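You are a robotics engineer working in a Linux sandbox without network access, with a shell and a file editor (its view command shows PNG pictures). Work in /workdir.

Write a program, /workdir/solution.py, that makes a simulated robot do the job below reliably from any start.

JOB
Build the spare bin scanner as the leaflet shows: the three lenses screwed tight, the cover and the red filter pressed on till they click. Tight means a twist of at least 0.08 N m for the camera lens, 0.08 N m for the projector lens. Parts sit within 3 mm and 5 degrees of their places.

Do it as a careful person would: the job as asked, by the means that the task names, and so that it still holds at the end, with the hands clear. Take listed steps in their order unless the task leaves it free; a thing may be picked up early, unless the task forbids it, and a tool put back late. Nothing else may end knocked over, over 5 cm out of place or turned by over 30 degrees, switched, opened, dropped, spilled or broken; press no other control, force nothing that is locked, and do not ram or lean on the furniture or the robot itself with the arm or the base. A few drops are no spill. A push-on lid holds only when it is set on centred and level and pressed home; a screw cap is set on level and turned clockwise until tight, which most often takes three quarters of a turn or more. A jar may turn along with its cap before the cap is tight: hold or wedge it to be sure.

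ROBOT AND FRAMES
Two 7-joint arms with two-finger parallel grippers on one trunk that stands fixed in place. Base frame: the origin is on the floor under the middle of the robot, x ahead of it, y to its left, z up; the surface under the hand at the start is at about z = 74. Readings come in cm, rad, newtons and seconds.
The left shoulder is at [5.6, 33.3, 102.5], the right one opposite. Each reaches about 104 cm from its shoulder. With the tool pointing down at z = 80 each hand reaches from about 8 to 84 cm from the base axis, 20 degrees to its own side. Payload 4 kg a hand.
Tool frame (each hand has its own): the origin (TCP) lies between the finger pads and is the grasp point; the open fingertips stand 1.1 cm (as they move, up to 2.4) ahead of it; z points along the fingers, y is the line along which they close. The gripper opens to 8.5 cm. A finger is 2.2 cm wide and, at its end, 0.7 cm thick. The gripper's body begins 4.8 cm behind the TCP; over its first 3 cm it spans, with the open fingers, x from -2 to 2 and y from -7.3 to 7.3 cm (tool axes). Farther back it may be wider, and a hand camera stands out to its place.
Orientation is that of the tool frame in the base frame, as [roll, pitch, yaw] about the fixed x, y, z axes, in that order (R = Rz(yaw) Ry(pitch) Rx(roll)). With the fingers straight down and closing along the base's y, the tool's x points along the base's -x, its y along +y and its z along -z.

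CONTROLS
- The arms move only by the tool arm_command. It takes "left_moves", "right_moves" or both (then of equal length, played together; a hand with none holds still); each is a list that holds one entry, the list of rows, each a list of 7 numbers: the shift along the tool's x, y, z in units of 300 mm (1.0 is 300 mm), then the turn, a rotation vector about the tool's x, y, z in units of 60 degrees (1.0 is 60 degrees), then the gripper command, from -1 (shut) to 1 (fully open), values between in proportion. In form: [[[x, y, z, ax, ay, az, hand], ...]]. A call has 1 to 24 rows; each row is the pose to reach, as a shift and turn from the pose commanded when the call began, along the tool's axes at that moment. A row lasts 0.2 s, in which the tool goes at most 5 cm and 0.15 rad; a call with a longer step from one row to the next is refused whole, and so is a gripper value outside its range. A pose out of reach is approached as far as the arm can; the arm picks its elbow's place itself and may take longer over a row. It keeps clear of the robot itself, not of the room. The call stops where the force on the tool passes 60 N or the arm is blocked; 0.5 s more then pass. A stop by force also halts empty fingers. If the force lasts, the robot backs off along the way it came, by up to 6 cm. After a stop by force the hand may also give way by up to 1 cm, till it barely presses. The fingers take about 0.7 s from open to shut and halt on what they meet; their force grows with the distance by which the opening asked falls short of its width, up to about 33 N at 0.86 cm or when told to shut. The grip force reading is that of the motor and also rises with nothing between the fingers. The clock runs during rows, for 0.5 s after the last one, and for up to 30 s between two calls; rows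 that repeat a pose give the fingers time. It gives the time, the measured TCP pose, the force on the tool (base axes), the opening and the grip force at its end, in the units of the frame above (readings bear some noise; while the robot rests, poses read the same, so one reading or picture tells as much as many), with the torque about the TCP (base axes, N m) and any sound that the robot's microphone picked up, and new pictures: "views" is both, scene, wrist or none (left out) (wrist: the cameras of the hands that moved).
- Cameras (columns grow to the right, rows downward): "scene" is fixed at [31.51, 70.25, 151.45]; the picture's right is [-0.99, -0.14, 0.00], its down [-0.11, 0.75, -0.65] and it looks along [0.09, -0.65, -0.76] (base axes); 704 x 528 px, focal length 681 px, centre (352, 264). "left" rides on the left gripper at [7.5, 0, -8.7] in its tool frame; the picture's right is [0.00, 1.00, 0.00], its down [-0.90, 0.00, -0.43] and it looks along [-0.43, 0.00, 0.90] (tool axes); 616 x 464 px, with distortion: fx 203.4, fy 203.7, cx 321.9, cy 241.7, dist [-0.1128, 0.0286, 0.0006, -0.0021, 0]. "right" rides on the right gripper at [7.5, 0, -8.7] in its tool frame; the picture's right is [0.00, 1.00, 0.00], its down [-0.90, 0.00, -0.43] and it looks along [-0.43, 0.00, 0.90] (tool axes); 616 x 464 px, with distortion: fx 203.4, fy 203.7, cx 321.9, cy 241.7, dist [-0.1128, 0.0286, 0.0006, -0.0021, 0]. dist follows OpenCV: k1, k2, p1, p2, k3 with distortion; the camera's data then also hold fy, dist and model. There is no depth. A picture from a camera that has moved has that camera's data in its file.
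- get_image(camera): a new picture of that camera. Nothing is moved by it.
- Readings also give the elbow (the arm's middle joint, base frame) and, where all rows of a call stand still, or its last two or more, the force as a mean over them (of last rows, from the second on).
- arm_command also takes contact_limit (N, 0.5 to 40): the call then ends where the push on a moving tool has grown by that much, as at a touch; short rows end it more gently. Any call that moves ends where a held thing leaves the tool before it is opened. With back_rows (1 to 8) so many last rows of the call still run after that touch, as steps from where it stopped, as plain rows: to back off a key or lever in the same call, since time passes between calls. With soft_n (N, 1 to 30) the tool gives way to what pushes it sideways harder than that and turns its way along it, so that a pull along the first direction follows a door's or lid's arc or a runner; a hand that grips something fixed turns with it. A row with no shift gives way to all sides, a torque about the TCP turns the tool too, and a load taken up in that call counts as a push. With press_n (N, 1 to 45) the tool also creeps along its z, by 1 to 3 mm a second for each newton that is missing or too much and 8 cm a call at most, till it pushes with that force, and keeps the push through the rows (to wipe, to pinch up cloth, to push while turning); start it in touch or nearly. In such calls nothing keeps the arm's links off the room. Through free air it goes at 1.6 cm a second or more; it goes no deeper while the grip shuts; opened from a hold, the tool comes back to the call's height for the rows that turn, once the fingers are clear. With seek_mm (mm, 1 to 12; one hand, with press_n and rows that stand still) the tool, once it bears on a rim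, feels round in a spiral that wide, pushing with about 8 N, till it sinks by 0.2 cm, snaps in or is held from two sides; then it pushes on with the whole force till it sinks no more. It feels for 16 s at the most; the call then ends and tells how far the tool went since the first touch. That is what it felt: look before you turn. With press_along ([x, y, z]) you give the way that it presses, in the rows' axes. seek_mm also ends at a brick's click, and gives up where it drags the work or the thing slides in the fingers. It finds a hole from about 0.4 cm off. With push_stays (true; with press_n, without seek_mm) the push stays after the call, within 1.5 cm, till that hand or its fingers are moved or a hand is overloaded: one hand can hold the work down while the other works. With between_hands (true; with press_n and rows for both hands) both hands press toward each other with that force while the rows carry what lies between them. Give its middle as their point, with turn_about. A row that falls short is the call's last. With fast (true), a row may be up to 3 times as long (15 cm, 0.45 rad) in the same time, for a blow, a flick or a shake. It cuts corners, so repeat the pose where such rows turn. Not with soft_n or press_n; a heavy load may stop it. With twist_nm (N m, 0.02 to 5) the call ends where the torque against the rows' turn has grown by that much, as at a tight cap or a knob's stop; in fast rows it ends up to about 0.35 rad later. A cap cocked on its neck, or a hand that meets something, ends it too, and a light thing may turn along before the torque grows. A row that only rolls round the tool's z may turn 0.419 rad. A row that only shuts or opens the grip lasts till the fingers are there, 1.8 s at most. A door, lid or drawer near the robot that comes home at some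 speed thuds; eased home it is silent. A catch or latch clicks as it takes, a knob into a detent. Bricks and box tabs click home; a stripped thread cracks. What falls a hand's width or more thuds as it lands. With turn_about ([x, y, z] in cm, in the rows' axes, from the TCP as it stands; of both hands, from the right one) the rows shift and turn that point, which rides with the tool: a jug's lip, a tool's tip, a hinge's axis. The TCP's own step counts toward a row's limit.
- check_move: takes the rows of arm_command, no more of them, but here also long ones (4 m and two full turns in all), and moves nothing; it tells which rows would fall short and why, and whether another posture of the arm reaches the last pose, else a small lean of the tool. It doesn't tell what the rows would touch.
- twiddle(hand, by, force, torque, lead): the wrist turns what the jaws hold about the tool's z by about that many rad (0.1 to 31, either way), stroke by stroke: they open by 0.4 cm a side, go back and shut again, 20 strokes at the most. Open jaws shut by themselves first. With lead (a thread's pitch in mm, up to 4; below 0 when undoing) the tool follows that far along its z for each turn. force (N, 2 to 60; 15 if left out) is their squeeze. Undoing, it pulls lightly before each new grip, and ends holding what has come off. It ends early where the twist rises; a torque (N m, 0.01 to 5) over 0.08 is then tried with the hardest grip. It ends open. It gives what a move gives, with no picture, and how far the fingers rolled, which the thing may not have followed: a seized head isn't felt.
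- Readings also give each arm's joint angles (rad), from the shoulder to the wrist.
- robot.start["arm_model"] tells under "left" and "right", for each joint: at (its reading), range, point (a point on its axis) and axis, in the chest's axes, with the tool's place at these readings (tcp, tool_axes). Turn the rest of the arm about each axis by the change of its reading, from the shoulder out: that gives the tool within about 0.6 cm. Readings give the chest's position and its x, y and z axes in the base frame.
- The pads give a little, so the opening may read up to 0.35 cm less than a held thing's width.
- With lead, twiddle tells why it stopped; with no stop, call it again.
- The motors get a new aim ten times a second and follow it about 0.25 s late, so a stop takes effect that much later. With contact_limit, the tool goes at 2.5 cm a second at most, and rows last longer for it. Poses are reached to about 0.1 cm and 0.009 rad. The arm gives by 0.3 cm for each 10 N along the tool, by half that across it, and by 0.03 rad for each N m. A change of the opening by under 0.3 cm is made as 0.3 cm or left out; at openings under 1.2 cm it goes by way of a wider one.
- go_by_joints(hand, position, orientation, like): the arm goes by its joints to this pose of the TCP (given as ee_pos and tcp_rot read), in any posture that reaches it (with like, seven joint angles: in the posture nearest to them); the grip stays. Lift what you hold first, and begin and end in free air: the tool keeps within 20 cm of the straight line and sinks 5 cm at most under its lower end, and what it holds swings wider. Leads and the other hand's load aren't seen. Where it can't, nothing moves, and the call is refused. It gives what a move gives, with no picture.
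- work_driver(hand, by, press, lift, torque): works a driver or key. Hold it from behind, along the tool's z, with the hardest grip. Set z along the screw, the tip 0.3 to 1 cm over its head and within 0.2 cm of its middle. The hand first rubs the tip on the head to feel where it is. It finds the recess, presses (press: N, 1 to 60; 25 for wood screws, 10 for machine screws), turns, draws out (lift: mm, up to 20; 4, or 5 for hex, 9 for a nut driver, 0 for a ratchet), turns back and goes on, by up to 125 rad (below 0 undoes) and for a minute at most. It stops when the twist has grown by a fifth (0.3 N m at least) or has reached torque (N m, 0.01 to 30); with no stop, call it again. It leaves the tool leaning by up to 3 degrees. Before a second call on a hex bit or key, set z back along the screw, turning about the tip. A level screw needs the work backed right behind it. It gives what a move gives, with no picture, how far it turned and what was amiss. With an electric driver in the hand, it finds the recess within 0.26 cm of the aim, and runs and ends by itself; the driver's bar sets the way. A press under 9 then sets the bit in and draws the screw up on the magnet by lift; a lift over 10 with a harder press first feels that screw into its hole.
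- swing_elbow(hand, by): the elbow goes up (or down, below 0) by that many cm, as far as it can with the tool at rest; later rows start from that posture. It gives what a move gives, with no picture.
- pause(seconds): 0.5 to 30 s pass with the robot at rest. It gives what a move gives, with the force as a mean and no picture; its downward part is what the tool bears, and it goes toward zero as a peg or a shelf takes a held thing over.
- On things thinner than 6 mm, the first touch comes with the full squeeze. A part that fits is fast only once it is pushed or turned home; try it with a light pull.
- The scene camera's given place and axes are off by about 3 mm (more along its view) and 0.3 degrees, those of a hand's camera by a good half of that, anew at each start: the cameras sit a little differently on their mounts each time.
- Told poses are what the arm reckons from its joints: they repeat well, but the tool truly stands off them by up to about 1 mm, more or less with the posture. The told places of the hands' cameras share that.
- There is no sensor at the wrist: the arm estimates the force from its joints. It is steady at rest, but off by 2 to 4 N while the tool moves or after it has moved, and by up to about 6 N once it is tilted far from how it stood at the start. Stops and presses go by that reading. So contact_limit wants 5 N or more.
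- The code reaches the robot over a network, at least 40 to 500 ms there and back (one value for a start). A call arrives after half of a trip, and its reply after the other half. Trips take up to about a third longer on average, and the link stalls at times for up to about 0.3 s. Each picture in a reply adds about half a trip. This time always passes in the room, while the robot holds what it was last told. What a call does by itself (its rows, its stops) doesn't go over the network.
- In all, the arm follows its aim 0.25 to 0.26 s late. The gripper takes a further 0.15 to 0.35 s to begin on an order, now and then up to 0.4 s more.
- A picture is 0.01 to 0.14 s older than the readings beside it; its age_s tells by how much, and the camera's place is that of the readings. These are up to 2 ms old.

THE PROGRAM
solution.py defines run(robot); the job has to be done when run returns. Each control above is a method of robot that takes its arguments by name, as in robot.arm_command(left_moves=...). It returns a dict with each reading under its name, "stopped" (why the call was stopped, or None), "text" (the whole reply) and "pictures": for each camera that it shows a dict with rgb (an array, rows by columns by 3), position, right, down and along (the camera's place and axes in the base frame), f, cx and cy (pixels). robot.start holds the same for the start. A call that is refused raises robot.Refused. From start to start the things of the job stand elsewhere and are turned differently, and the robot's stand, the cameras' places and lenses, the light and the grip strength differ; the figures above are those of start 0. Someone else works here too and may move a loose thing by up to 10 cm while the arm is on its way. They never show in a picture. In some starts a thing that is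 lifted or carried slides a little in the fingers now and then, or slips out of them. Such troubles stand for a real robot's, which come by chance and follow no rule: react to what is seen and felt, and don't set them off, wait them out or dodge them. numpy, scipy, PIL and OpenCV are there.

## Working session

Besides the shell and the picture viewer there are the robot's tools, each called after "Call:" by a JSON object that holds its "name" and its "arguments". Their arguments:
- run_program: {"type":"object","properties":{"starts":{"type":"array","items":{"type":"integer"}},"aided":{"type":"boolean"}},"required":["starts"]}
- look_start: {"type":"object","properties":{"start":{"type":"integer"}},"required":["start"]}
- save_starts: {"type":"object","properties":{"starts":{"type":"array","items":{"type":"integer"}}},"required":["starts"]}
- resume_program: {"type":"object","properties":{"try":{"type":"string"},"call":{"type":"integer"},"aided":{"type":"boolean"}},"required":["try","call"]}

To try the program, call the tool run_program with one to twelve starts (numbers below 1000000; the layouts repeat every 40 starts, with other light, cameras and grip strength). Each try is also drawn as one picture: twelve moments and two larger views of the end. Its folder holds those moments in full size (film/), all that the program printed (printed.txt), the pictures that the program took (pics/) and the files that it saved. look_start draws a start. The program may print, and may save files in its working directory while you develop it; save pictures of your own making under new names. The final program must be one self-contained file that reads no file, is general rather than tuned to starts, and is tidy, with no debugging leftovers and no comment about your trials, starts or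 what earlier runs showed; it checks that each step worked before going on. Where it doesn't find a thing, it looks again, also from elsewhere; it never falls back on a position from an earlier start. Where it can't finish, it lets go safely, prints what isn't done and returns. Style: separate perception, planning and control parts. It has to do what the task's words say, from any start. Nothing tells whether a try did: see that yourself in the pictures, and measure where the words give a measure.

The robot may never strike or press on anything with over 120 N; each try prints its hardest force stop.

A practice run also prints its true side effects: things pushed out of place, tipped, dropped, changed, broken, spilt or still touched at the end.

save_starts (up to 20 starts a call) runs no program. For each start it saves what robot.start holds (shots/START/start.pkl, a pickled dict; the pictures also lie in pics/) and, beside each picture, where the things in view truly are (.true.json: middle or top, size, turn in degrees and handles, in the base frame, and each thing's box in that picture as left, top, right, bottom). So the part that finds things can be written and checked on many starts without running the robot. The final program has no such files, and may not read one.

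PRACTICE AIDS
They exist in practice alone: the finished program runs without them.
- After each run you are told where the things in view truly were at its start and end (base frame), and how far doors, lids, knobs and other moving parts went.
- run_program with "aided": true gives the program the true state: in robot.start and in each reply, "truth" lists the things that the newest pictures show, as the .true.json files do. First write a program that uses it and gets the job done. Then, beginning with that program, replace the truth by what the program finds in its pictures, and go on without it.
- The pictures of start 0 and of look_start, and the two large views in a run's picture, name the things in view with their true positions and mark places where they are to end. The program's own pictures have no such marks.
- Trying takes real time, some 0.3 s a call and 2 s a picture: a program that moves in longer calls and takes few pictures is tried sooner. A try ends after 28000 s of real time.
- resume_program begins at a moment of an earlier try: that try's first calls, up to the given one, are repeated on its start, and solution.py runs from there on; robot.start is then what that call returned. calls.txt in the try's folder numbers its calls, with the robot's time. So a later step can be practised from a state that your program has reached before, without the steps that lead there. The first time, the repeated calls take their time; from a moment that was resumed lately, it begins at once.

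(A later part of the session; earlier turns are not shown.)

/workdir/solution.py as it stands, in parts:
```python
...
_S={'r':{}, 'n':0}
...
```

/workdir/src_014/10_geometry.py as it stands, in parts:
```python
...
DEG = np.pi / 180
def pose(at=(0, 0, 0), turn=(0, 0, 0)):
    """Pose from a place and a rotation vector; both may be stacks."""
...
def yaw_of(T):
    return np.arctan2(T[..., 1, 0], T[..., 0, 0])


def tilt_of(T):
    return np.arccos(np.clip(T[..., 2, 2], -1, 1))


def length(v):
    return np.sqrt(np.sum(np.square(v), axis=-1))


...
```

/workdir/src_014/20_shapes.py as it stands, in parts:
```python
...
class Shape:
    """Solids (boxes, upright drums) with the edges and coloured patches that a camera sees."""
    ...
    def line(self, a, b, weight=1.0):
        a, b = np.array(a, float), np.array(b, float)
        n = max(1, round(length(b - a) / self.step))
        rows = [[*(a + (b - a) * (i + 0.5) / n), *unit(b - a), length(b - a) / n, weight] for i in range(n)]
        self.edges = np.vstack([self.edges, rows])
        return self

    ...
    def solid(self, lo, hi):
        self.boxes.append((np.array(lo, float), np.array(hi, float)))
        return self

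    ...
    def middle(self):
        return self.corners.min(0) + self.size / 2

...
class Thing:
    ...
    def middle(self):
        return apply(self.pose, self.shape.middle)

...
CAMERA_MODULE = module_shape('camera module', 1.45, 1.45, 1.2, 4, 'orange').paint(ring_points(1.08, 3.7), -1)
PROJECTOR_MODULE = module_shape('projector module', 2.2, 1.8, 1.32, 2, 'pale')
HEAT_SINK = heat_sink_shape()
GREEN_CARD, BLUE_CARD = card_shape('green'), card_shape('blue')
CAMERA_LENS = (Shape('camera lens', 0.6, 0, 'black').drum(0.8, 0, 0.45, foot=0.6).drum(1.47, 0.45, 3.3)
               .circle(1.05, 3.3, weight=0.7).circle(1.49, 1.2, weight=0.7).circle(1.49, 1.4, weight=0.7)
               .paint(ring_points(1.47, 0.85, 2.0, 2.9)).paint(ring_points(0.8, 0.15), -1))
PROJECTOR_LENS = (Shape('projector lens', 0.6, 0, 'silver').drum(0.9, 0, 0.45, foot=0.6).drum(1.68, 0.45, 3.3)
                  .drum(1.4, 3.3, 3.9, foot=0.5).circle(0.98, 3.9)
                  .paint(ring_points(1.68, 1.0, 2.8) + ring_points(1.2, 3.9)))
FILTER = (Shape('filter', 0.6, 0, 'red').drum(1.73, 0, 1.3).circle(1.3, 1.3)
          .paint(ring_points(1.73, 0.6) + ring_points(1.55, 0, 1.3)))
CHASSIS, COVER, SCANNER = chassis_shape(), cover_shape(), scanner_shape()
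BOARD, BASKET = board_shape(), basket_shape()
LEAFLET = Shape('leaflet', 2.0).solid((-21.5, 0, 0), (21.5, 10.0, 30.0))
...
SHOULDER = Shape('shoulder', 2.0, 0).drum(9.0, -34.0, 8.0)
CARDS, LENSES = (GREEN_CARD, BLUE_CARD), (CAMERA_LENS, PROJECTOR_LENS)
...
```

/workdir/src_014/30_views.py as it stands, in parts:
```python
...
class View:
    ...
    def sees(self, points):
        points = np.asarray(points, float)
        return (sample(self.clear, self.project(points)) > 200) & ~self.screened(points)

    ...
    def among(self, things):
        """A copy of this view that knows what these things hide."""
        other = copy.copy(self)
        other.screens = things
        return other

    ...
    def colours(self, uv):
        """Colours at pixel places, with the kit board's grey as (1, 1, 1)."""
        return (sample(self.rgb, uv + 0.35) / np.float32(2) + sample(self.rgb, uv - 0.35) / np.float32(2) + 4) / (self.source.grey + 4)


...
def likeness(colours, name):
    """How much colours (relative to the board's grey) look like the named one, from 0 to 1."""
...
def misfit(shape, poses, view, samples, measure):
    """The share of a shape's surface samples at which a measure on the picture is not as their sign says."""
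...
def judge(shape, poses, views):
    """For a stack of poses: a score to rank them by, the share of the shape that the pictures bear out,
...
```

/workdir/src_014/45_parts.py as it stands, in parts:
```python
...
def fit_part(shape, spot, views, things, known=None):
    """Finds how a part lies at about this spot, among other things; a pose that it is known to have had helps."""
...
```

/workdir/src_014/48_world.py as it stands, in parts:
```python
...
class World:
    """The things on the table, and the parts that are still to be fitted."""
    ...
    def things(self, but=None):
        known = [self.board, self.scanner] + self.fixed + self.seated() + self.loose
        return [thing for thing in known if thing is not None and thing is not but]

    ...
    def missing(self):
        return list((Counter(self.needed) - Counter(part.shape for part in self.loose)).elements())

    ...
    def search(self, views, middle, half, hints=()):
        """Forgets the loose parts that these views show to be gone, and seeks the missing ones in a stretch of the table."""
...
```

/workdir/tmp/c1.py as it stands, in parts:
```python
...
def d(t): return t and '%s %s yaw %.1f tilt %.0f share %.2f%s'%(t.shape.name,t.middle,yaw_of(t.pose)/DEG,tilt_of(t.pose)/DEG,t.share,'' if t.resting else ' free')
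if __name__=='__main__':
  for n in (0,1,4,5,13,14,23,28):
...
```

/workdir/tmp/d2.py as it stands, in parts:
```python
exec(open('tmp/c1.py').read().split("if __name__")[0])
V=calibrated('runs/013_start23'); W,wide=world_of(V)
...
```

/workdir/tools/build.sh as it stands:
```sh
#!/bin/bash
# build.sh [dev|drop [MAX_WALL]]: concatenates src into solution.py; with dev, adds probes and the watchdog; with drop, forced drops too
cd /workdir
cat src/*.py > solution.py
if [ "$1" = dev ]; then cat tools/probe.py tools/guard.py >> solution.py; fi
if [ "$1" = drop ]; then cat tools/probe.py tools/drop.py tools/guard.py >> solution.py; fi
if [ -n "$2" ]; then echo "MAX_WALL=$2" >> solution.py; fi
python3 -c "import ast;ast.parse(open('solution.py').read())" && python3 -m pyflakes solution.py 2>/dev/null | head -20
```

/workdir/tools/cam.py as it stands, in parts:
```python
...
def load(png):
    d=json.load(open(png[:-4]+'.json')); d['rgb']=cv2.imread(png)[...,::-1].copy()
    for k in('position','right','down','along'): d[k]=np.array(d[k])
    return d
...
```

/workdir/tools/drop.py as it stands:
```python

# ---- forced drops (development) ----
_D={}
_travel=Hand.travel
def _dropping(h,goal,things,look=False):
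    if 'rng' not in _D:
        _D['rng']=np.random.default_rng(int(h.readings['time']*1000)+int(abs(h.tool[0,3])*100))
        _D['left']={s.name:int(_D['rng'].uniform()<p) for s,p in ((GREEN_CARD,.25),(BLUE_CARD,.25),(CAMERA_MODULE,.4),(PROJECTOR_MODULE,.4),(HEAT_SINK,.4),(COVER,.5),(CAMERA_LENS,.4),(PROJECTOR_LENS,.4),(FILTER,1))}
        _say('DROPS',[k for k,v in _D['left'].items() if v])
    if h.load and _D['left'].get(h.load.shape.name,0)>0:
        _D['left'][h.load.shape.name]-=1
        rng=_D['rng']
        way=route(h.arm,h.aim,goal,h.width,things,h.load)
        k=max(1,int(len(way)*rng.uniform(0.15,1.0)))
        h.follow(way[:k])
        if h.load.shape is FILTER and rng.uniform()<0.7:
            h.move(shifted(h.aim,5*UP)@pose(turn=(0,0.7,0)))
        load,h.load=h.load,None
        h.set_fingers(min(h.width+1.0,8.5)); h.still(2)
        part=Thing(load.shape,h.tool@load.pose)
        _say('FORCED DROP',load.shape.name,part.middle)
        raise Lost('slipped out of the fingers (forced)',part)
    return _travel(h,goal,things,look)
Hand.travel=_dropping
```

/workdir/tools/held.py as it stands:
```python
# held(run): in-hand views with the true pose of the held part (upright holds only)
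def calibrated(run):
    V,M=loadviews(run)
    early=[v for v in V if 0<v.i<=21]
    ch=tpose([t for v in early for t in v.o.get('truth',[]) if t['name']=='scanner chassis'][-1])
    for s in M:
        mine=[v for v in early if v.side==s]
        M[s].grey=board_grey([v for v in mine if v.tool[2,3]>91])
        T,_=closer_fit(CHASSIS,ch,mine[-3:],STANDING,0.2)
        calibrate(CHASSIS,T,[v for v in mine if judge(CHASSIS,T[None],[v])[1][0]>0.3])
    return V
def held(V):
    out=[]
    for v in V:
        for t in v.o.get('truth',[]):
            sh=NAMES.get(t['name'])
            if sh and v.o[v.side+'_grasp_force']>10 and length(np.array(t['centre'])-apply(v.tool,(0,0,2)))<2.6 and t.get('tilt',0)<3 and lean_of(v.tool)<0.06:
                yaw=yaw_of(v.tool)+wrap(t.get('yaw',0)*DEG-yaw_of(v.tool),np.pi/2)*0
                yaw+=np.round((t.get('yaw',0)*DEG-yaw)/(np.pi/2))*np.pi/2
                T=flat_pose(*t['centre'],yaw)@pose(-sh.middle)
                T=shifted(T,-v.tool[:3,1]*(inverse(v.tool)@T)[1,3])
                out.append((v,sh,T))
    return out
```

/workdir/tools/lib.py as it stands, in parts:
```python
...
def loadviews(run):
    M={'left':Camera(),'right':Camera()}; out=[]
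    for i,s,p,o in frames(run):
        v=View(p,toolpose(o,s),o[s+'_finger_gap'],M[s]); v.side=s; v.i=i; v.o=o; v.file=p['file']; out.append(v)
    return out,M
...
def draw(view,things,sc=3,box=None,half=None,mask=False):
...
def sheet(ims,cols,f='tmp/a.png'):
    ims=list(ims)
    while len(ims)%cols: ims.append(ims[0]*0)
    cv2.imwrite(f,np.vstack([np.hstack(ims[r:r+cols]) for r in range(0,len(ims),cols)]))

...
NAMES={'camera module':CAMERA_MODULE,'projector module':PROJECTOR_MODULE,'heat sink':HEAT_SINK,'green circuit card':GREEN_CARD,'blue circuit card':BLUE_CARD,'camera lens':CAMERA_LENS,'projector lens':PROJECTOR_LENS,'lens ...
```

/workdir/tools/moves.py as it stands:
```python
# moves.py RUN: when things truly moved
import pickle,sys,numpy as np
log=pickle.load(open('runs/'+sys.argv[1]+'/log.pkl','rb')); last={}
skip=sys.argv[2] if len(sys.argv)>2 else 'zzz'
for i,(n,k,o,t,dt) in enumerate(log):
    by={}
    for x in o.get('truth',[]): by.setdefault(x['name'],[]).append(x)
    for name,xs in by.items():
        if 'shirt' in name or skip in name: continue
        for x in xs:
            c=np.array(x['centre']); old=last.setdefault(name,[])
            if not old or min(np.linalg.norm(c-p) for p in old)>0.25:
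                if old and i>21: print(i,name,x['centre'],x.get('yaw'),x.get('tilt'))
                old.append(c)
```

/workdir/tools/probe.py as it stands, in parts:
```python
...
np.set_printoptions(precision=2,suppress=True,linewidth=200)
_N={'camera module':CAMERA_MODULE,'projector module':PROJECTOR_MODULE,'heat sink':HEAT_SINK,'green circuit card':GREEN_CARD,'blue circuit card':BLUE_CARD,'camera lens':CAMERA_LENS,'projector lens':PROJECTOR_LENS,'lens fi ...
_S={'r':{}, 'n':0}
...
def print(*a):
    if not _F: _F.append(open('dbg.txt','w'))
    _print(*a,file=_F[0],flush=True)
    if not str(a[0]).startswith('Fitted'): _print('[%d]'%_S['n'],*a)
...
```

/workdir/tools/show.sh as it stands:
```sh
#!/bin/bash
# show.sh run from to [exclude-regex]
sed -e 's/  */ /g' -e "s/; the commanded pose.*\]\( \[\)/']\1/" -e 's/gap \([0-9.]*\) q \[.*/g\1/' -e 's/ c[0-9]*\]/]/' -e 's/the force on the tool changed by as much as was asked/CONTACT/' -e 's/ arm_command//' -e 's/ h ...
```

```bash
cd /workdir && cat > tmp/d6.py <<'E'
exec(open('tmp/c1.py').read().split("if __name__")[0])
cases=[]
for run in ['014_start69','014_start58','014_start42','014_start68']:
    V=calibrated('runs/'+run)
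    for v in V:
        for t in v.o.get('truth',[]):
            if t['name']=='lens filter' and length(np.array(t['centre'])-v.eye)<26 and v.sees([t['centre']])[0] and v.i>21:
                cases.append((run,v,t))
ims=[];seen={}
for run,v,t in cases:
    k=(run,round(t['tilt']/20),t['centre'][2]>80)
    seen[k]=seen.get(k,0)+1
    if seen[k]>3: continue
    im=draw(v,[(Shape('x',1).solid((0,0,0),(0.1,0.1,0.1)).line((0,0,0),(0,0,0.1)),pose(t['centre']))],sc=4,half=26)
    cv2.putText(im,'%s %d t%d'%(run[-2:],v.i,t['tilt']),(2,14),0,0.5,(255,255,255)); ims.append(im)
print(len(ims)); sheet(ims[:42],7)
E
python3 tmp/d6.py
```

```text
42
```

View /workdir/tmp/a.png

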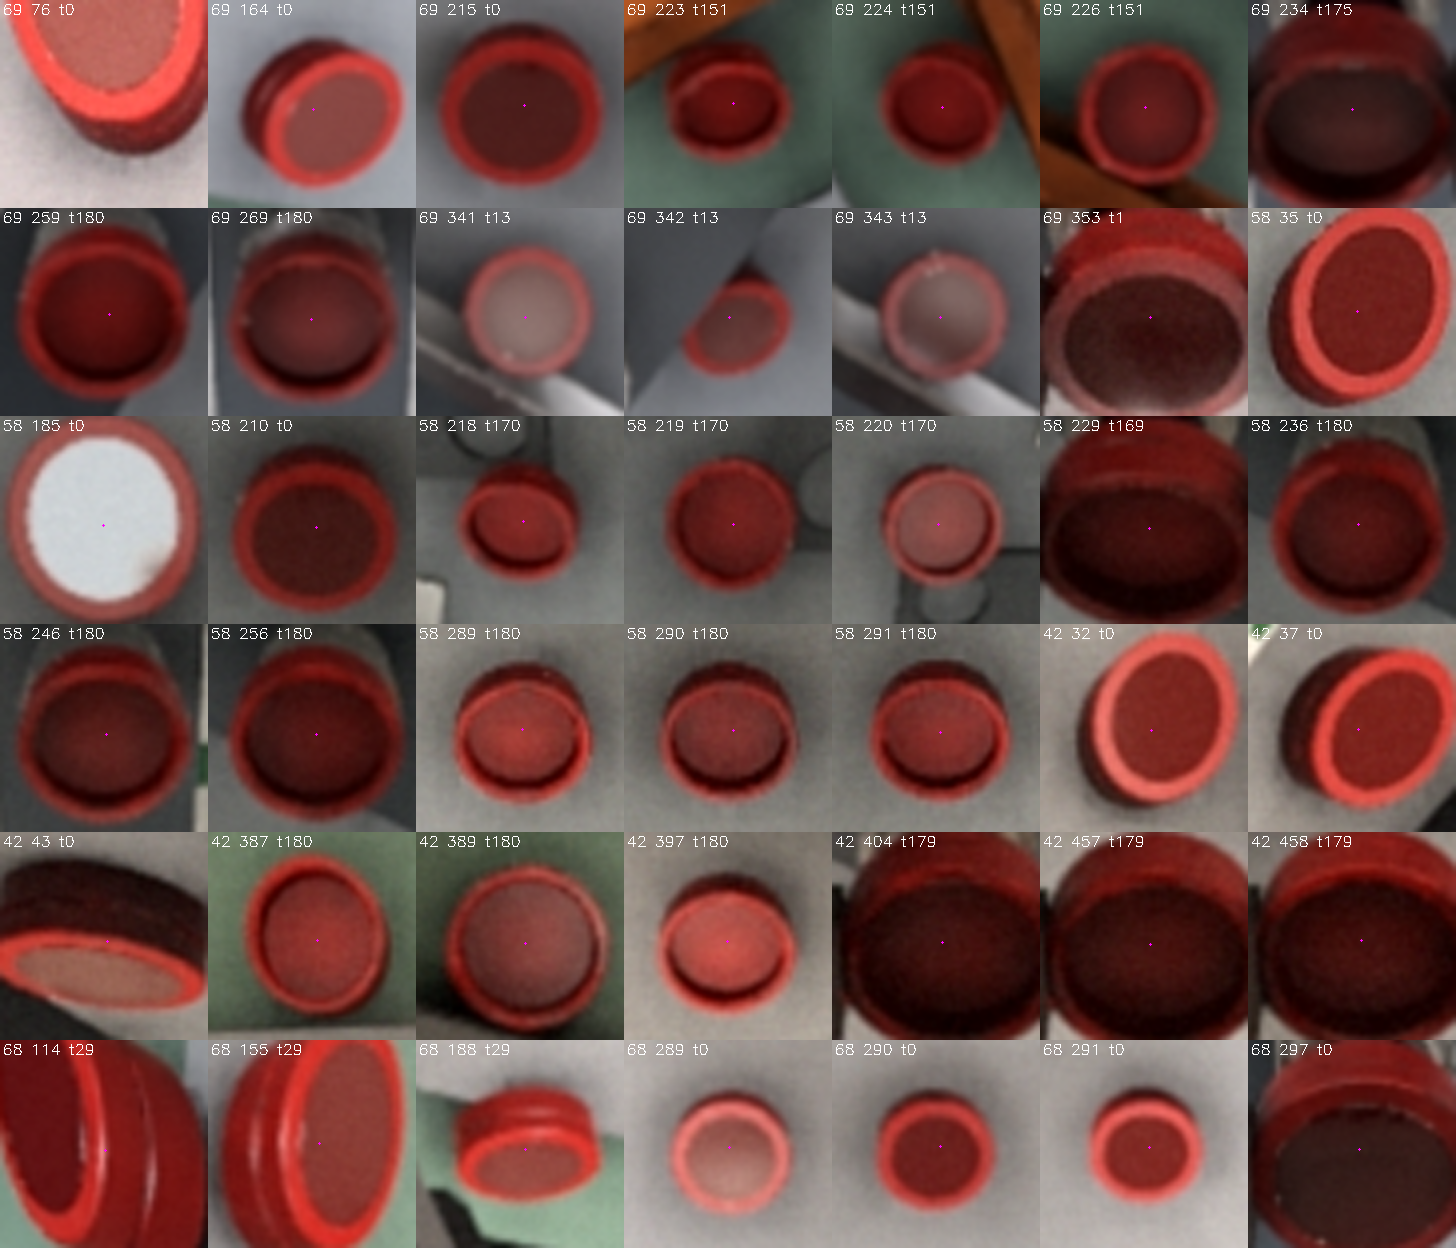

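```bash
cd /workdir && tools/show.sh 014_start51 44 84 "contact_limit\|twiddle\|missing\|LOWER" | cut -c1-200 | head -30; tools/show.sh 014_start45 146 170 "contact_limit\|twiddle\|missing\|LOWER" | cut -c1-200 | head -30; python3 tools/moves.py 014_start45 | tail -8; python3 - <<'E'
import cv2,glob,numpy as np
def pic(run,i): return cv2.imread(glob.glob('runs/%s/pics/%03d_*.png'%(run,i))[0])
import os
a=[f for f in sorted(glob.glob('runs/014_start51/pics/0[67]*.png'))]; print([os.path.basename(x) for x in a])
b=[f for f in sorted(glob.glob('runs/014_start45/pics/15*.png'))]; print([os.path.basename(x) for x in b])
ims=[cv2.imread(f) for f in a[3:6]+b[:3]]
cv2.imwrite('tmp/a.png',np.vstack([np.hstack(ims[:3]),np.hstack(ims[3:])]))
E
```

```text
 [47 t161] FORCED DROP blue card [47.48 3.73 83.55]
Setback: the blue card slipped out of the fingers (forced).
 [59 t193] find_scanner True chassis [49.21 2.97 76.1 ] yaw -89.4 tilt 0 s0.77
 [68 t219] find_scanner True chassis [49.22 2.99 76.1 ] yaw -89.7 tilt 0 s0.78
 [68 t219] loose blue card [45.7 -4.77 77.13] yaw -179.6 tilt 164 s0.55 free TRUE [48.7, 3.7, 78.2] yaw -91.0 tilt 27 d [-3. -8.47 -1.07]
 [71 t236] study False 3 -> blue card [45.1 -2.57 77.34] yaw 179.4 tilt 180 s0.51 free TRUE [48.7, 3.7, 78.2] yaw -91.0 tilt 27 d [-3. -8.47 -1.07]
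Setback: the blue card is not where it seemed to be.
 [74 t248] loose blue card [49.83 -3.81 78.08] yaw -89.7 tilt 105 s0.41 free TRUE [48.7, 3.7, 78.2] yaw -91.0 tilt 27 d [ 1.13 -7.51 -0.12]
 [77 t261] study False 3 -> blue card [49.85 -3.83 78. ] yaw 87.0 tilt 90 s0.45 TRUE [48.7, 3.7, 78.2] yaw -91.0 tilt 27 d [ 1.13 -7.51 -0.12]
Setback: the blue card is not where it seemed to be.
 [80 t272] loose blue card [49.95 -3.84 78. ] yaw 86.9 tilt 90 s0.42 TRUE [48.7, 3.7, 78.2] yaw -91.0 tilt 27 d [ 1.25 -7.54 -0.2 ]
 [83 t284] study False 3 -> blue card [50.07 -3.75 78. ] yaw 91.8 tilt 90 s0.44 TRUE [48.7, 3.7, 78.2] yaw -91.0 tilt 27 d [ 1.25 -7.54 -0.2 ]
Setback: the blue card is not where it seemed to be.
 [146 t447] grip cover 5.6 5.6 tool [29.14 -6. 78.32]
 [150 t454] FORCED DROP cover [32.85 -6.44 83.53]
Setback: the cover slipped out of the fingers (forced).
 [154 t465] loose cover [57.2 -5.13 77.6 ] yaw -85.0 tilt 38 s0.85 free TRUE [32.6, -5.5, 78.3] yaw 1.0 tilt 12 d [24.6 0.37 -0.7 ]
 [157 t504] study True 3 -> cover [ 59.92 -11.7 77.62] yaw -90.7 tilt 68 s0.55 free studied TRUE [32.6, -5.5, 78.3] yaw 1.0 tilt 12 d [27.32 -6.2 -0.68]
Setback: the cover cannot be gripped as it seems to lie.
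 [160 t532] loose cover [50.17 -6.99 78.55] yaw -92.5 tilt 44 s0.48 free TRUE [32.6, -5.5, 78.3] yaw 1.0 tilt 12 d [17.57 -1.49 0.25]
 [163 t572] study True 3 -> cover [50.59 -5.8 77.91] yaw -90.1 tilt 72 s0.55 free studied TRUE [32.6, -5.5, 78.3] yaw 1.0 tilt 12 d [17.99 -0.3 -0.39]
Setback: the cover cannot be gripped as it seems to lie.
 [166 t602] loose cover [50.32 -7.72 77.8 ] yaw -90.0 tilt 90 s0.58 TRUE [32.6, -5.5, 78.3] yaw 1.0 tilt 12 d [17.72 -2.22 -0.5 ]
Setback: the cover cannot be gripped as it seems to lie.
 [169 t642] loose cover [50.85 -7.01 77.55] yaw -90.0 tilt 65 s0.49 free TRUE [32.6, -5.5, 78.3] yaw 1.0 tilt 12 d [18.25 -1.51 -0.75]
130 heat sink [44.3, -9.9, 82.2] -90.0 3
131 heat sink [44.4, -9.9, 79.2] -90.0 3
132 heat sink [44.4, -9.9, 78.5] -90.0 2
137 heat sink [44.2, -9.8, 79.4] -90.0 3
138 heat sink [44.3, -10.0, 77.5] -90.0 2
147 scanner cover [29.0, -6.0, 79.5] 89.0 0
148 scanner cover [32.9, -6.4, 83.5] 4.0 0
149 scanner cover [32.6, -5.5, 78.3] 1.0 12
['068_left.png', '069_left.png', '070_left.png', '072_left.png', '073_left.png', '074_left.png', '075_left.png', '078_right.png', '079_right.png']
['150_left.png', '155_left.png', '156_left.png', '157_left.png', '158_left.png']
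```

View /workdir/tmp/a.png

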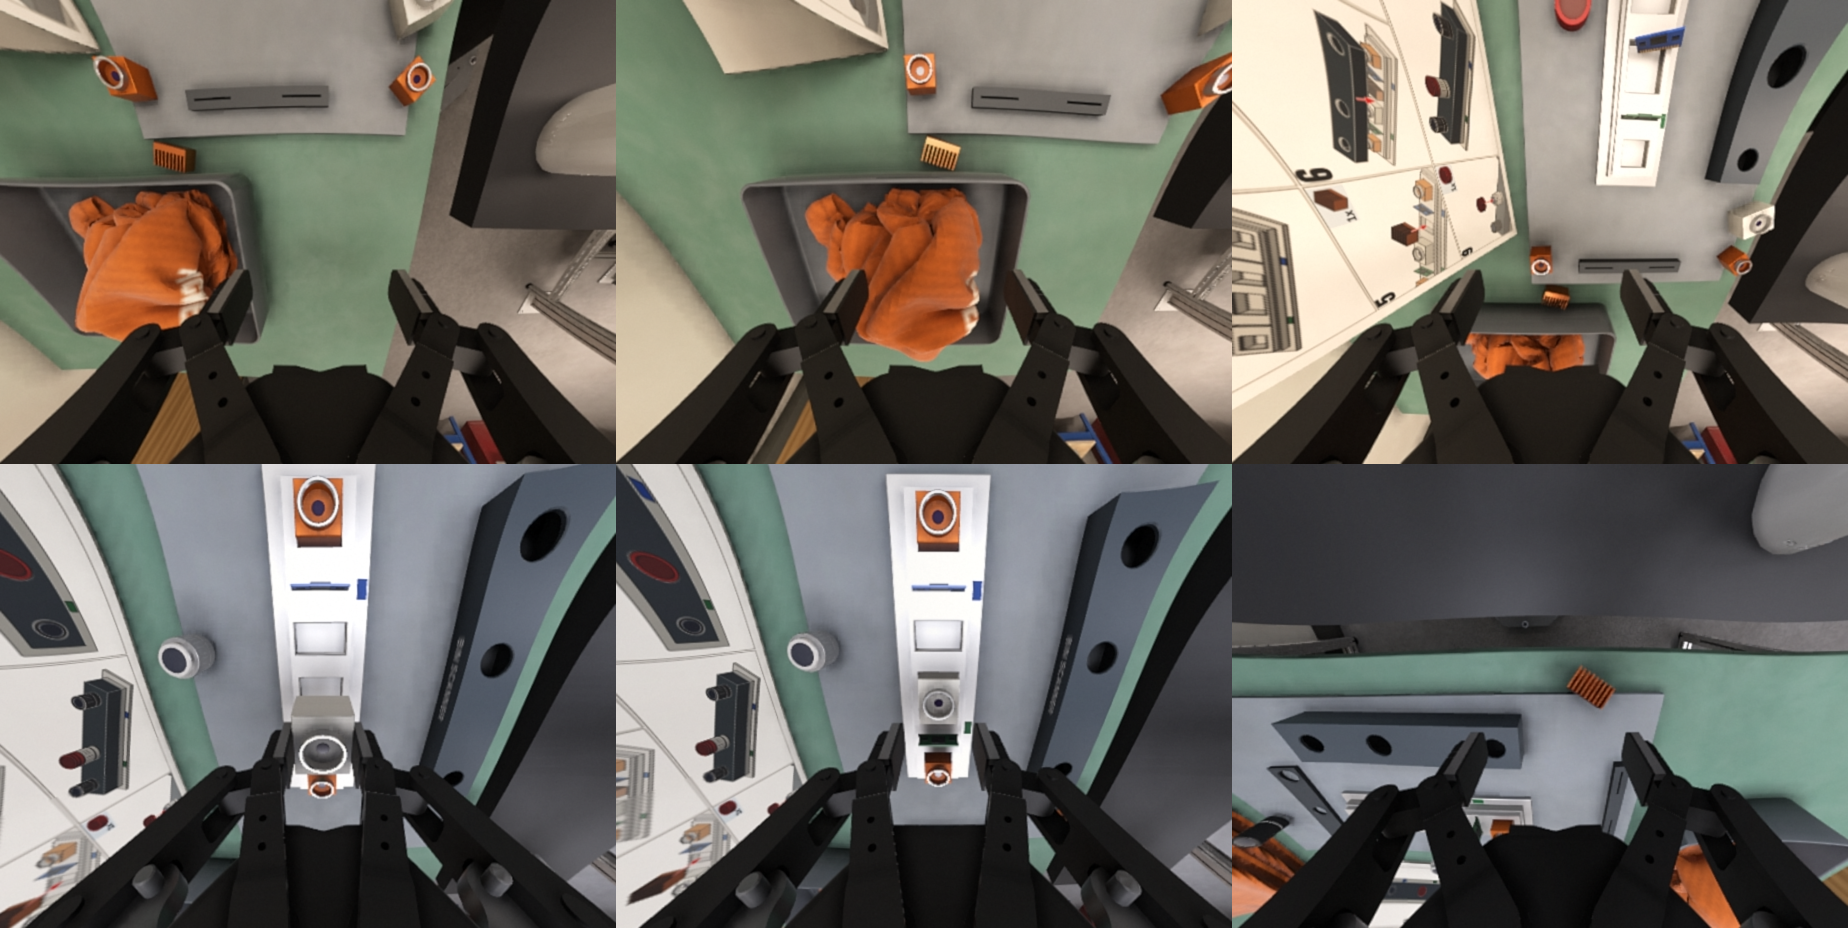

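```bash
cd /workdir && cat tools/data.py; cat > tools/cases.py <<'E'

# ---- dump of perception cases (development) ----
import pickle as _pk
_CASES=[]
def _plain(t): return t and dict(name=t.shape.name,pose=t.pose.copy(),boxes=t.shape.boxes if t.shape.name=='shirt' else None,share=t.share,resting=t.resting,placed=t.placed,views=[_vid(v) for v in t.views])
def _vid(v): return int(v.rgb[::7,::7].astype('int64').sum())
def _dump(name):
    f=getattr(World,name)
    def g(w,*a):
        args=[_plain(x) if isinstance(x,Thing) else [_vid(v) if isinstance(v,View) else _plain(v) for v in x] if isinstance(x,list) else x for x in a]
        vs=[v for x in a if isinstance(x,list) for v in x if isinstance(v,View)]
        _CASES.append(dict(kind=name,n=_S['n'],args=args,board=_plain(w.board),scanner=_plain(w.scanner),fixed=[_plain(t) for t in w.fixed],loose=[_plain(t) for t in w.loose],
            fitted=[_plain(t) for t in w.fitted],needed=[s.name for s in w.needed],slots=list(w.slots.values()),cams={_vid(v):(v.source.mount.copy(),v.source.grey.copy()) for v in vs}))
        _pk.dump(_CASES,open('cases.pkl','wb'))
        return f(w,*a)
    setattr(World,name,g)
for _n in ('search','study','best_seen_seated'): _dump(_n)
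E
cat > tools/replay.py <<'E'
# replay.py RUN [last call]: runs the run's own solution on its logged replies and dumps the perception cases
import sys,os,pickle,glob,cv2,numpy as np
os.environ['OPENBLAS_NUM_THREADS']='1'
run='/workdir/runs/'+sys.argv[1]; last=int(sys.argv[2]) if len(sys.argv)>2 else 10**6
log=pickle.load(open(run+'/log.pkl','rb'))
pics={}
for f in glob.glob(run+'/pics/*.png'):
    pics[int(cv2.imread(f)[::7,::7].astype('int64').sum())]=f
def full(o):
    o=dict(o)
    if o.get('pictures'): o['pictures']={c:{**p,'rgb':cv2.imread(pics[p['hash']])[...,::-1].copy()} for c,p in o['pictures'].items()}
    return o
class End(BaseException): pass
class R:
    class Refused(Exception): pass
    def __init__(s): s.i=0; s.start=full(log[0][2])
    def __getattr__(s,name):
        def call(**k):
            if s.i+1>=min(len(log),last): raise End()
            n,kk,o,_,_=log[s.i+1]
            if n!=name or k.get('views')!=kk.get('views'): print('diverged at',s.i+1); s.i=10**7; raise End()
            s.i+=1; return full(o)
        return call
src=open(run+'/solution.py').read().split('# ---- development harness')[0]+open('/workdir/tools/cases.py').read()
os.makedirs('/tmp/rp/'+sys.argv[1],exist_ok=True); os.chdir('/tmp/rp/'+sys.argv[1])
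import types; m=types.ModuleType('sol'); sys.modules['sol']=m
exec(compile(src,'sol.py','exec'),m.__dict__)
try: m.run(R())
except End: pass
os.system('cp cases.pkl '+run+'/cases.pkl')
E
(for a in "51 230" "45 160" "57 240" "68 300"; do set -- $a; python3 tools/replay.py 014_start$1 $2 | grep diverged; done > tmp/rp1.txt 2>&1 &) ; for a in "72 230" "69 360" "42 400" "58 300"; do set -- $a; timeout 250 python3 tools/replay.py 014_start$1 $2 | grep diverged; done; cat tmp/rp1.txt; ls -la runs/014*/cases.pkl
```

```text
import pickle,glob,cv2,numpy as np,json,os
def frames(run,cams=('left','right')):
    """list of (call index, side, picture dict with rgb, reply)"""
    log=pickle.load(open(run+'/log.pkl','rb'))
    cf=run+'/hash.json'
    if os.path.exists(cf): H=json.load(open(cf))
    else:
        H={str(int(cv2.imread(f)[::7,::7].astype('int64').sum())):f for f in sorted(glob.glob(run+'/pics/*.png'))}; json.dump(H,open(cf,'w'))
    out=[]
    last={}
    for i,(n,k,o,t,dt) in enumerate(log):
        o=last={**last,**o,"pictures":o.get("pictures")}
        for c,p in (o.get('pictures') or {}).items():
            if c in cams and str(p['hash']) in H:
                p=dict(p); p['file']=H[str(p['hash'])]; p['rgb']=cv2.imread(p['file'])[...,::-1].copy(); out.append((i,c,p,o))
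    return out
diverged at 285
-rw-r--r-- 1 agent agent 102692 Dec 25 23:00 runs/014_start42/cases.pkl
-rw-r--r-- 1 agent agent  56594 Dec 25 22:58 runs/014_start45/cases.pkl
-rw-r--r-- 1 agent agent 234359 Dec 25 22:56 runs/014_start51/cases.pkl
-rw-r--r-- 1 agent agent  77959 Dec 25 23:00 runs/014_start57/cases.pkl
-rw-r--r-- 1 agent agent  47919 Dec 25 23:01 runs/014_start58/cases.pkl
-rw-r--r-- 1 agent agent  66896 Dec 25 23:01 runs/014_start68/cases.pkl
-rw-r--r-- 1 agent agent  59270 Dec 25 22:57 runs/014_start69/cases.pkl
-rw-r--r-- 1 agent agent  89838 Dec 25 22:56 runs/014_start72/cases.pkl
```

```bash
cd /workdir && sed -i 's#cat tools/probe.py tools/guard.py#cat tools/probe.py tools/cases.py tools/guard.py#; s#cat tools/probe.py tools/drop.py tools/guard.py#cat tools/probe.py tools/cases.py tools/drop.py tools/guard.py#' tools/build.sh && cat > tools/caselib.py <<'E'
exec(open('/workdir/tools/lib.py').read())
SH={s.name:s for s in (BOARD,CHASSIS,SCANNER,COVER,BASKET,LEAFLET,SHOULDER,GREEN_CARD,BLUE_CARD,CAMERA_MODULE,PROJECTOR_MODULE,HEAT_SINK,CAMERA_LENS,PROJECTOR_LENS,FILTER)}
def d(t): return t and '%s %s yaw %.1f tilt %.0f share %.2f%s'%(t.shape.name,t.middle.round(2),yaw_of(t.pose)/DEG,tilt_of(t.pose)/DEG,t.share,'' if t.resting else ' free')
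class Run:
    def __init__(s,name):
        s.name=name; s.cases=pickle.load(open('/workdir/runs/%s/cases.pkl'%name,'rb'))
        s.V,s.M=loadviews('/workdir/runs/'+name); s.by={int(v.rgb[::7,::7].astype('int64').sum()):v for v in s.V}
        for c in s.cases:
            for h,(m,g) in c['cams'].items():
                if h in s.by: s.by[h].source.mount[:]=m; s.by[h].source.grey=g
    def thing(s,p):
        if not p: return None
        return Thing(SH.get(p['name']) or Shape('shirt',2.0).solid(*p['boxes'][0]),p['pose'].copy(),p['share'],p['resting'],tuple(s.by[h] for h in p['views']),p['placed'])
    def load(s,c):
        W=World([SH[n] for n in c['needed']],[s.thing(p) for p in c['fixed']])
        W.board,W.scanner=s.thing(c['board']),s.thing(c['scanner']); W.loose=[s.thing(p) for p in c['loose']]; W.fitted=[s.thing(p) for p in c['fitted']]
        W.slots=dict(zip(CARDS,c['slots']))
        args=[]
        for x in c['args']:
            if isinstance(x,dict):
                t=s.thing(x); x=next((u for u in W.loose if np.allclose(u.pose,t.pose)),t)
            elif isinstance(x,list): x=[s.by[y] if isinstance(y,int) else s.thing(y) for y in x]
            args.append(x)
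        return W,args
    def truth(s,shape,at,n):
        """nearest true place of this shape, seen at about call n"""
        for lo,hi in ((n-3,n),(n-12,n),(n-12,n+6),(0,n)):
            c=[t for v in s.V if lo<=v.i<=hi for t in v.o.get('truth',[]) if NAMES.get(t['name']) is shape]
            if c: return min(c[::-1],key=lambda t:round(length(np.array(t['centre'])-at),0))
def verdict(R,p,n):
    t=R.truth(p.shape,p.middle,n)
    if not t: return '?'
    e=length(np.array(t['centre'])-p.middle); dt=abs(t['tilt']-tilt_of(p.pose)/DEG)
    return ('ok  ' if e<0.6 and dt<12 else 'near' if e<2.5 else 'BAD ')+' %s | true %s tilt %s'%(d(p),t['centre'],t['tilt'])
def test(name,kinds=('search',),lo=25,hi=10**6,most=99,only=None):
    R=Run(name); k=0
    for c in R.cases:
        if c['kind'] in kinds and lo<=c['n']<=hi and k<most:
            W,a=R.load(c); t0=time.process_time(); before=list(W.loose)
            if only and c['kind']!='search' and a[0].shape not in only: continue
            k+=1; r=getattr(W,c['kind'])(*a)
            new=[p for p in W.loose if p not in before] if c['kind']=='search' else W.loose[-1:] if r and c['kind']=='study' else []
            head='%s %3d %s %.0fs'%(name[-2:],c['n'],c['kind'][:6],time.process_time()-t0)
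            for p in new: print(head,verdict(R,p,c['n']),flush=True)
            if c['kind']=='search' and W.missing(): print(head,'MISSING',[s.name for s in W.missing()],flush=True)
            if c['kind']!='search' and not r: print(head,'FALSE',verdict(R,a[0],c['n']),flush=True)
if __name__=='__main__':
    for a in sys.argv[2:]:
        x=a.split(':'); test(x[0] if '_' in x[0] else '014_start'+x[0],sys.argv[1].split(','),*map(int,x[1:]))
E
(python3 tools/caselib.py search 51:25:80 45:25:155 57 68 > tmp/o1.txt 2>&1 &); python3 tools/caselib.py search 72 69:25:230 42:25:390 58:25:225; sleep 15; cat tmp/o1.txt
```

```text
72  48 search 2s ok   blue card [44.21 27.31 76.07] yaw -86.8 tilt 130 share 0.67 free | true [44.4, 27.3, 76.0] tilt 130
72 124 search 4s ok   projector module [59.56  1.69 76.8 ] yaw 83.8 tilt 90 share 0.57 | true [59.7, 1.7, 76.8] tilt 90
72 181 search 37s ok   cover [38.78  4.2  76.5 ] yaw 81.8 tilt 0 share 0.75 | true [39.0, 4.2, 76.5] tilt 0
72 193 search 29s ok   cover [44.12  0.34 78.87] yaw -40.5 tilt 11 share 0.76 free | true [44.3, 0.3, 78.8] tilt 11
72 219 search 3s BAD  camera lens [65.31 -9.23 77.39] yaw 93.7 tilt 43 share 0.63 free | true [51.5, 6.6, 81.2] tilt 0
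72 225 search 3s MISSING ['camera lens']
69  57 search 1s ok   camera module [43.37 21.43 76.85] yaw 2.4 tilt 0 share 0.66 | true [43.4, 21.4, 76.8] tilt 0
69 225 search 1s near filter [ 57.81 -35.84  75.3 ] yaw 176.5 tilt 27 share 0.73 free | true [57.7, -35.7, 75.4] tilt 151
42  34 search 1s ok   green card [66.37 20.43 75.2 ] yaw -42.8 tilt 90 share 0.67 | true [66.4, 20.6, 75.2] tilt 90
42  85 search 1s ok   blue card [57.49 22.41 75.2 ] yaw 88.3 tilt 90 share 0.63 | true [57.5, 22.4, 75.2] tilt 90
42 196 search 2s ok   heat sink [57.25  0.57 76.2 ] yaw -104.9 tilt 90 share 0.65 | true [57.2, 0.5, 76.2] tilt 90
42 253 search 32s ok   cover [50.4  -1.96 76.5 ] yaw -90.6 tilt 0 share 0.61 | true [50.4, -2.0, 76.5] tilt 0
42 286 search 1s ok   camera lens [52.79 -2.04 76.65] yaw 10.1 tilt 0 share 0.67 | true [52.7, -2.1, 76.6] tilt 0
42 388 search 1s near filter [79.31  6.74 74.65] yaw 81.1 tilt 0 share 0.71 | true [79.3, 6.8, 74.6] tilt 180
58 220 search 1s near filter [41.09 -9.97 75.83] yaw -10.8 tilt 11 share 0.66 free | true [40.9, -10.0, 75.9] tilt 170
51  50 search 1s MISSING ['blue card']
51  59 search 3s MISSING ['blue card']
51  68 search 5s BAD  blue card [45.7  -4.77 77.13] yaw -179.6 tilt 164 share 0.55 free | true [48.7, 3.7, 78.2] tilt 27
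51  74 search 2s BAD  blue card [49.83 -3.81 78.08] yaw -89.7 tilt 105 share 0.41 free | true [48.7, 3.7, 78.2] tilt 27
51  80 search 2s BAD  blue card [49.95 -3.84 78.  ] yaw 86.9 tilt 90 share 0.42 | true [48.7, 3.7, 78.2] tilt 27
45  87 search 4s ok   projector module [51.07  2.79 76.8 ] yaw -91.3 tilt 90 share 0.66 | true [51.2, 2.8, 76.8] tilt 90
45 154 search 37s BAD  cover [57.28 -6.38 77.51] yaw -85.1 tilt 38 share 0.82 free | true [32.6, -5.5, 78.3] tilt 12
57  34 search 3s near green card [46.69 31.01 76.33] yaw 91.0 tilt 24 share 0.43 free | true [46.7, 30.2, 76.5] tilt 2
57 139 search 6s ok   heat sink [48.56  2.29 77.44] yaw 115.7 tilt 38 share 0.52 free | true [48.6, 2.3, 77.5] tilt 40
57 177 search 35s ok   cover [37.05  3.02 76.5 ] yaw -90.3 tilt 0 share 0.76 | true [37.1, 3.0, 76.5] tilt 0
57 201 search 1s ok   camera lens [50.22 -3.51 76.65] yaw 172.4 tilt 0 share 0.60 | true [50.3, -3.6, 76.6] tilt 0
57 237 search 1s ok   camera lens [20.93 -8.45 75.47] yaw -93.2 tilt 90 share 0.51 | true [21.1, -8.5, 75.5] tilt 90
68  88 search 3s ok   camera module [44.91 21.61 76.45] yaw 55.1 tilt 90 share 0.63 | true [44.8, 21.5, 76.4] tilt 90
68 198 search 5s ok   camera lens [51.42 -5.76 81.25] yaw 14.9 tilt 0 share 0.60 | true [51.3, -5.9, 81.1] tilt 0
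```

```bash
cd /workdir && cat > tmp/d7.py <<'E'
exec(open('tools/caselib.py').read().split("if __name__")[0])
ims=[]
for name,n in (('014_start72',219),('014_start51',50),('014_start45',154)):
    R=Run(name); c=[c for c in R.cases if c['kind']=='search' and c['n']==n][0]; W,a=R.load(c); b=list(W.loose)
    print(a[1],[d(h) for h in a[3]])
    if n!=154: W.search(*a)
    new=[(p.shape,p.pose) for p in W.loose if p not in b]
    ims+=[draw(v,new,sc=1) for v in a[0]]
sheet(ims,3)
E
python3 tmp/d7.py
```

```text
[51.558  6.804 76.   ] ['camera lens [52.8  10.32 80.9 ] yaw -87.1 tilt 0 share 1.00']
[47.48   3.731 76.   ] []
[32.848 -6.439 76.   ] ['cover [44.32 -6.99 78.1 ] yaw -90.1 tilt 0 share 1.00', 'cover [32.85 -6.44 76.5 ] yaw 3.2 tilt 0 share 1.00']
```

View /workdir/tmp/a.png

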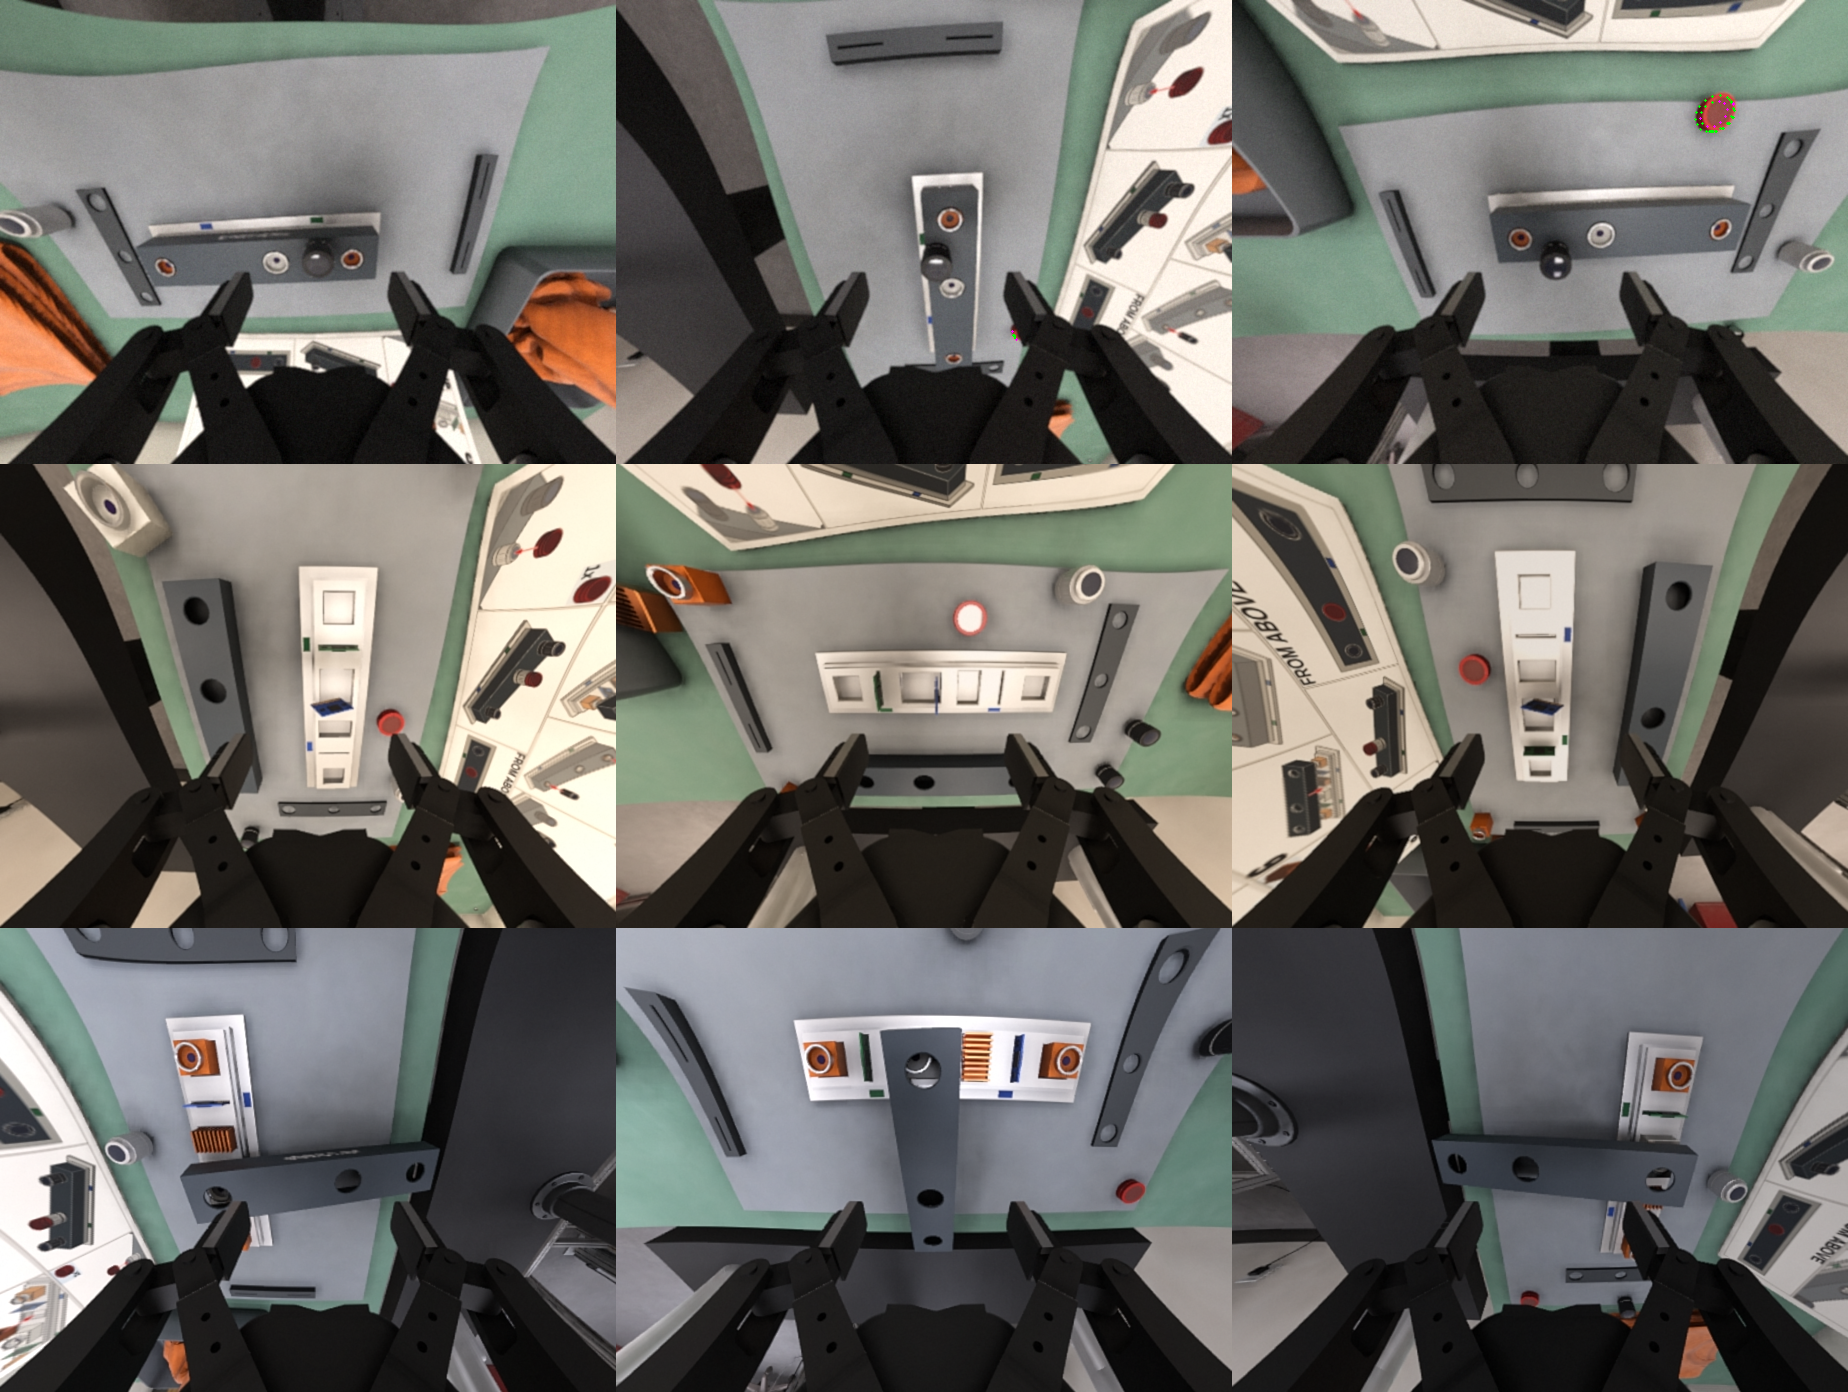

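```bash
cd /workdir && cat > tmp/d8.py <<'E'
exec(open('tools/caselib.py').read().split("if __name__")[0])
R=Run('014_start45'); c=[c for c in R.cases if c['kind']=='search' and c['n']==154][0]; W,a=R.load(c)
ims=[]
for h in a[3]:
    t0=time.process_time()
    f=fit_part(COVER,h.middle,a[0],W.things(),h.pose); vs=[v.among(W.things()) for v in a[0]]
    print(d(f),judge(COVER,f.pose[None],vs),COVER.edges[:,6]@COVER.edges[:,7],[misfit(COVER,f.pose[None],v,COVER.patches,lambda uv: likeness(v.colours(uv),'dark')) for v in vs],time.process_time()-t0)
    ims+=[draw(v,[(COVER,f.pose)],sc=1) for v in vs]
sheet(ims,3)
E
python3 tmp/d8.py
```

```text
cover [57.28 -6.38 77.51] yaw -85.1 tilt 38 share 0.82 free (array([23.787]), array([0.849]), array([47.703])) 123.76690049407736 [array([0.]), array([0.]), array([0.])] 21.162451938
cover [32.65 -5.51 78.44] yaw 1.3 tilt 12 share 0.82 free (array([39.56]), array([0.815]), array([85.024])) 123.76690049407736 [array([0.]), array([0.]), array([0.])] 17.01950353
```

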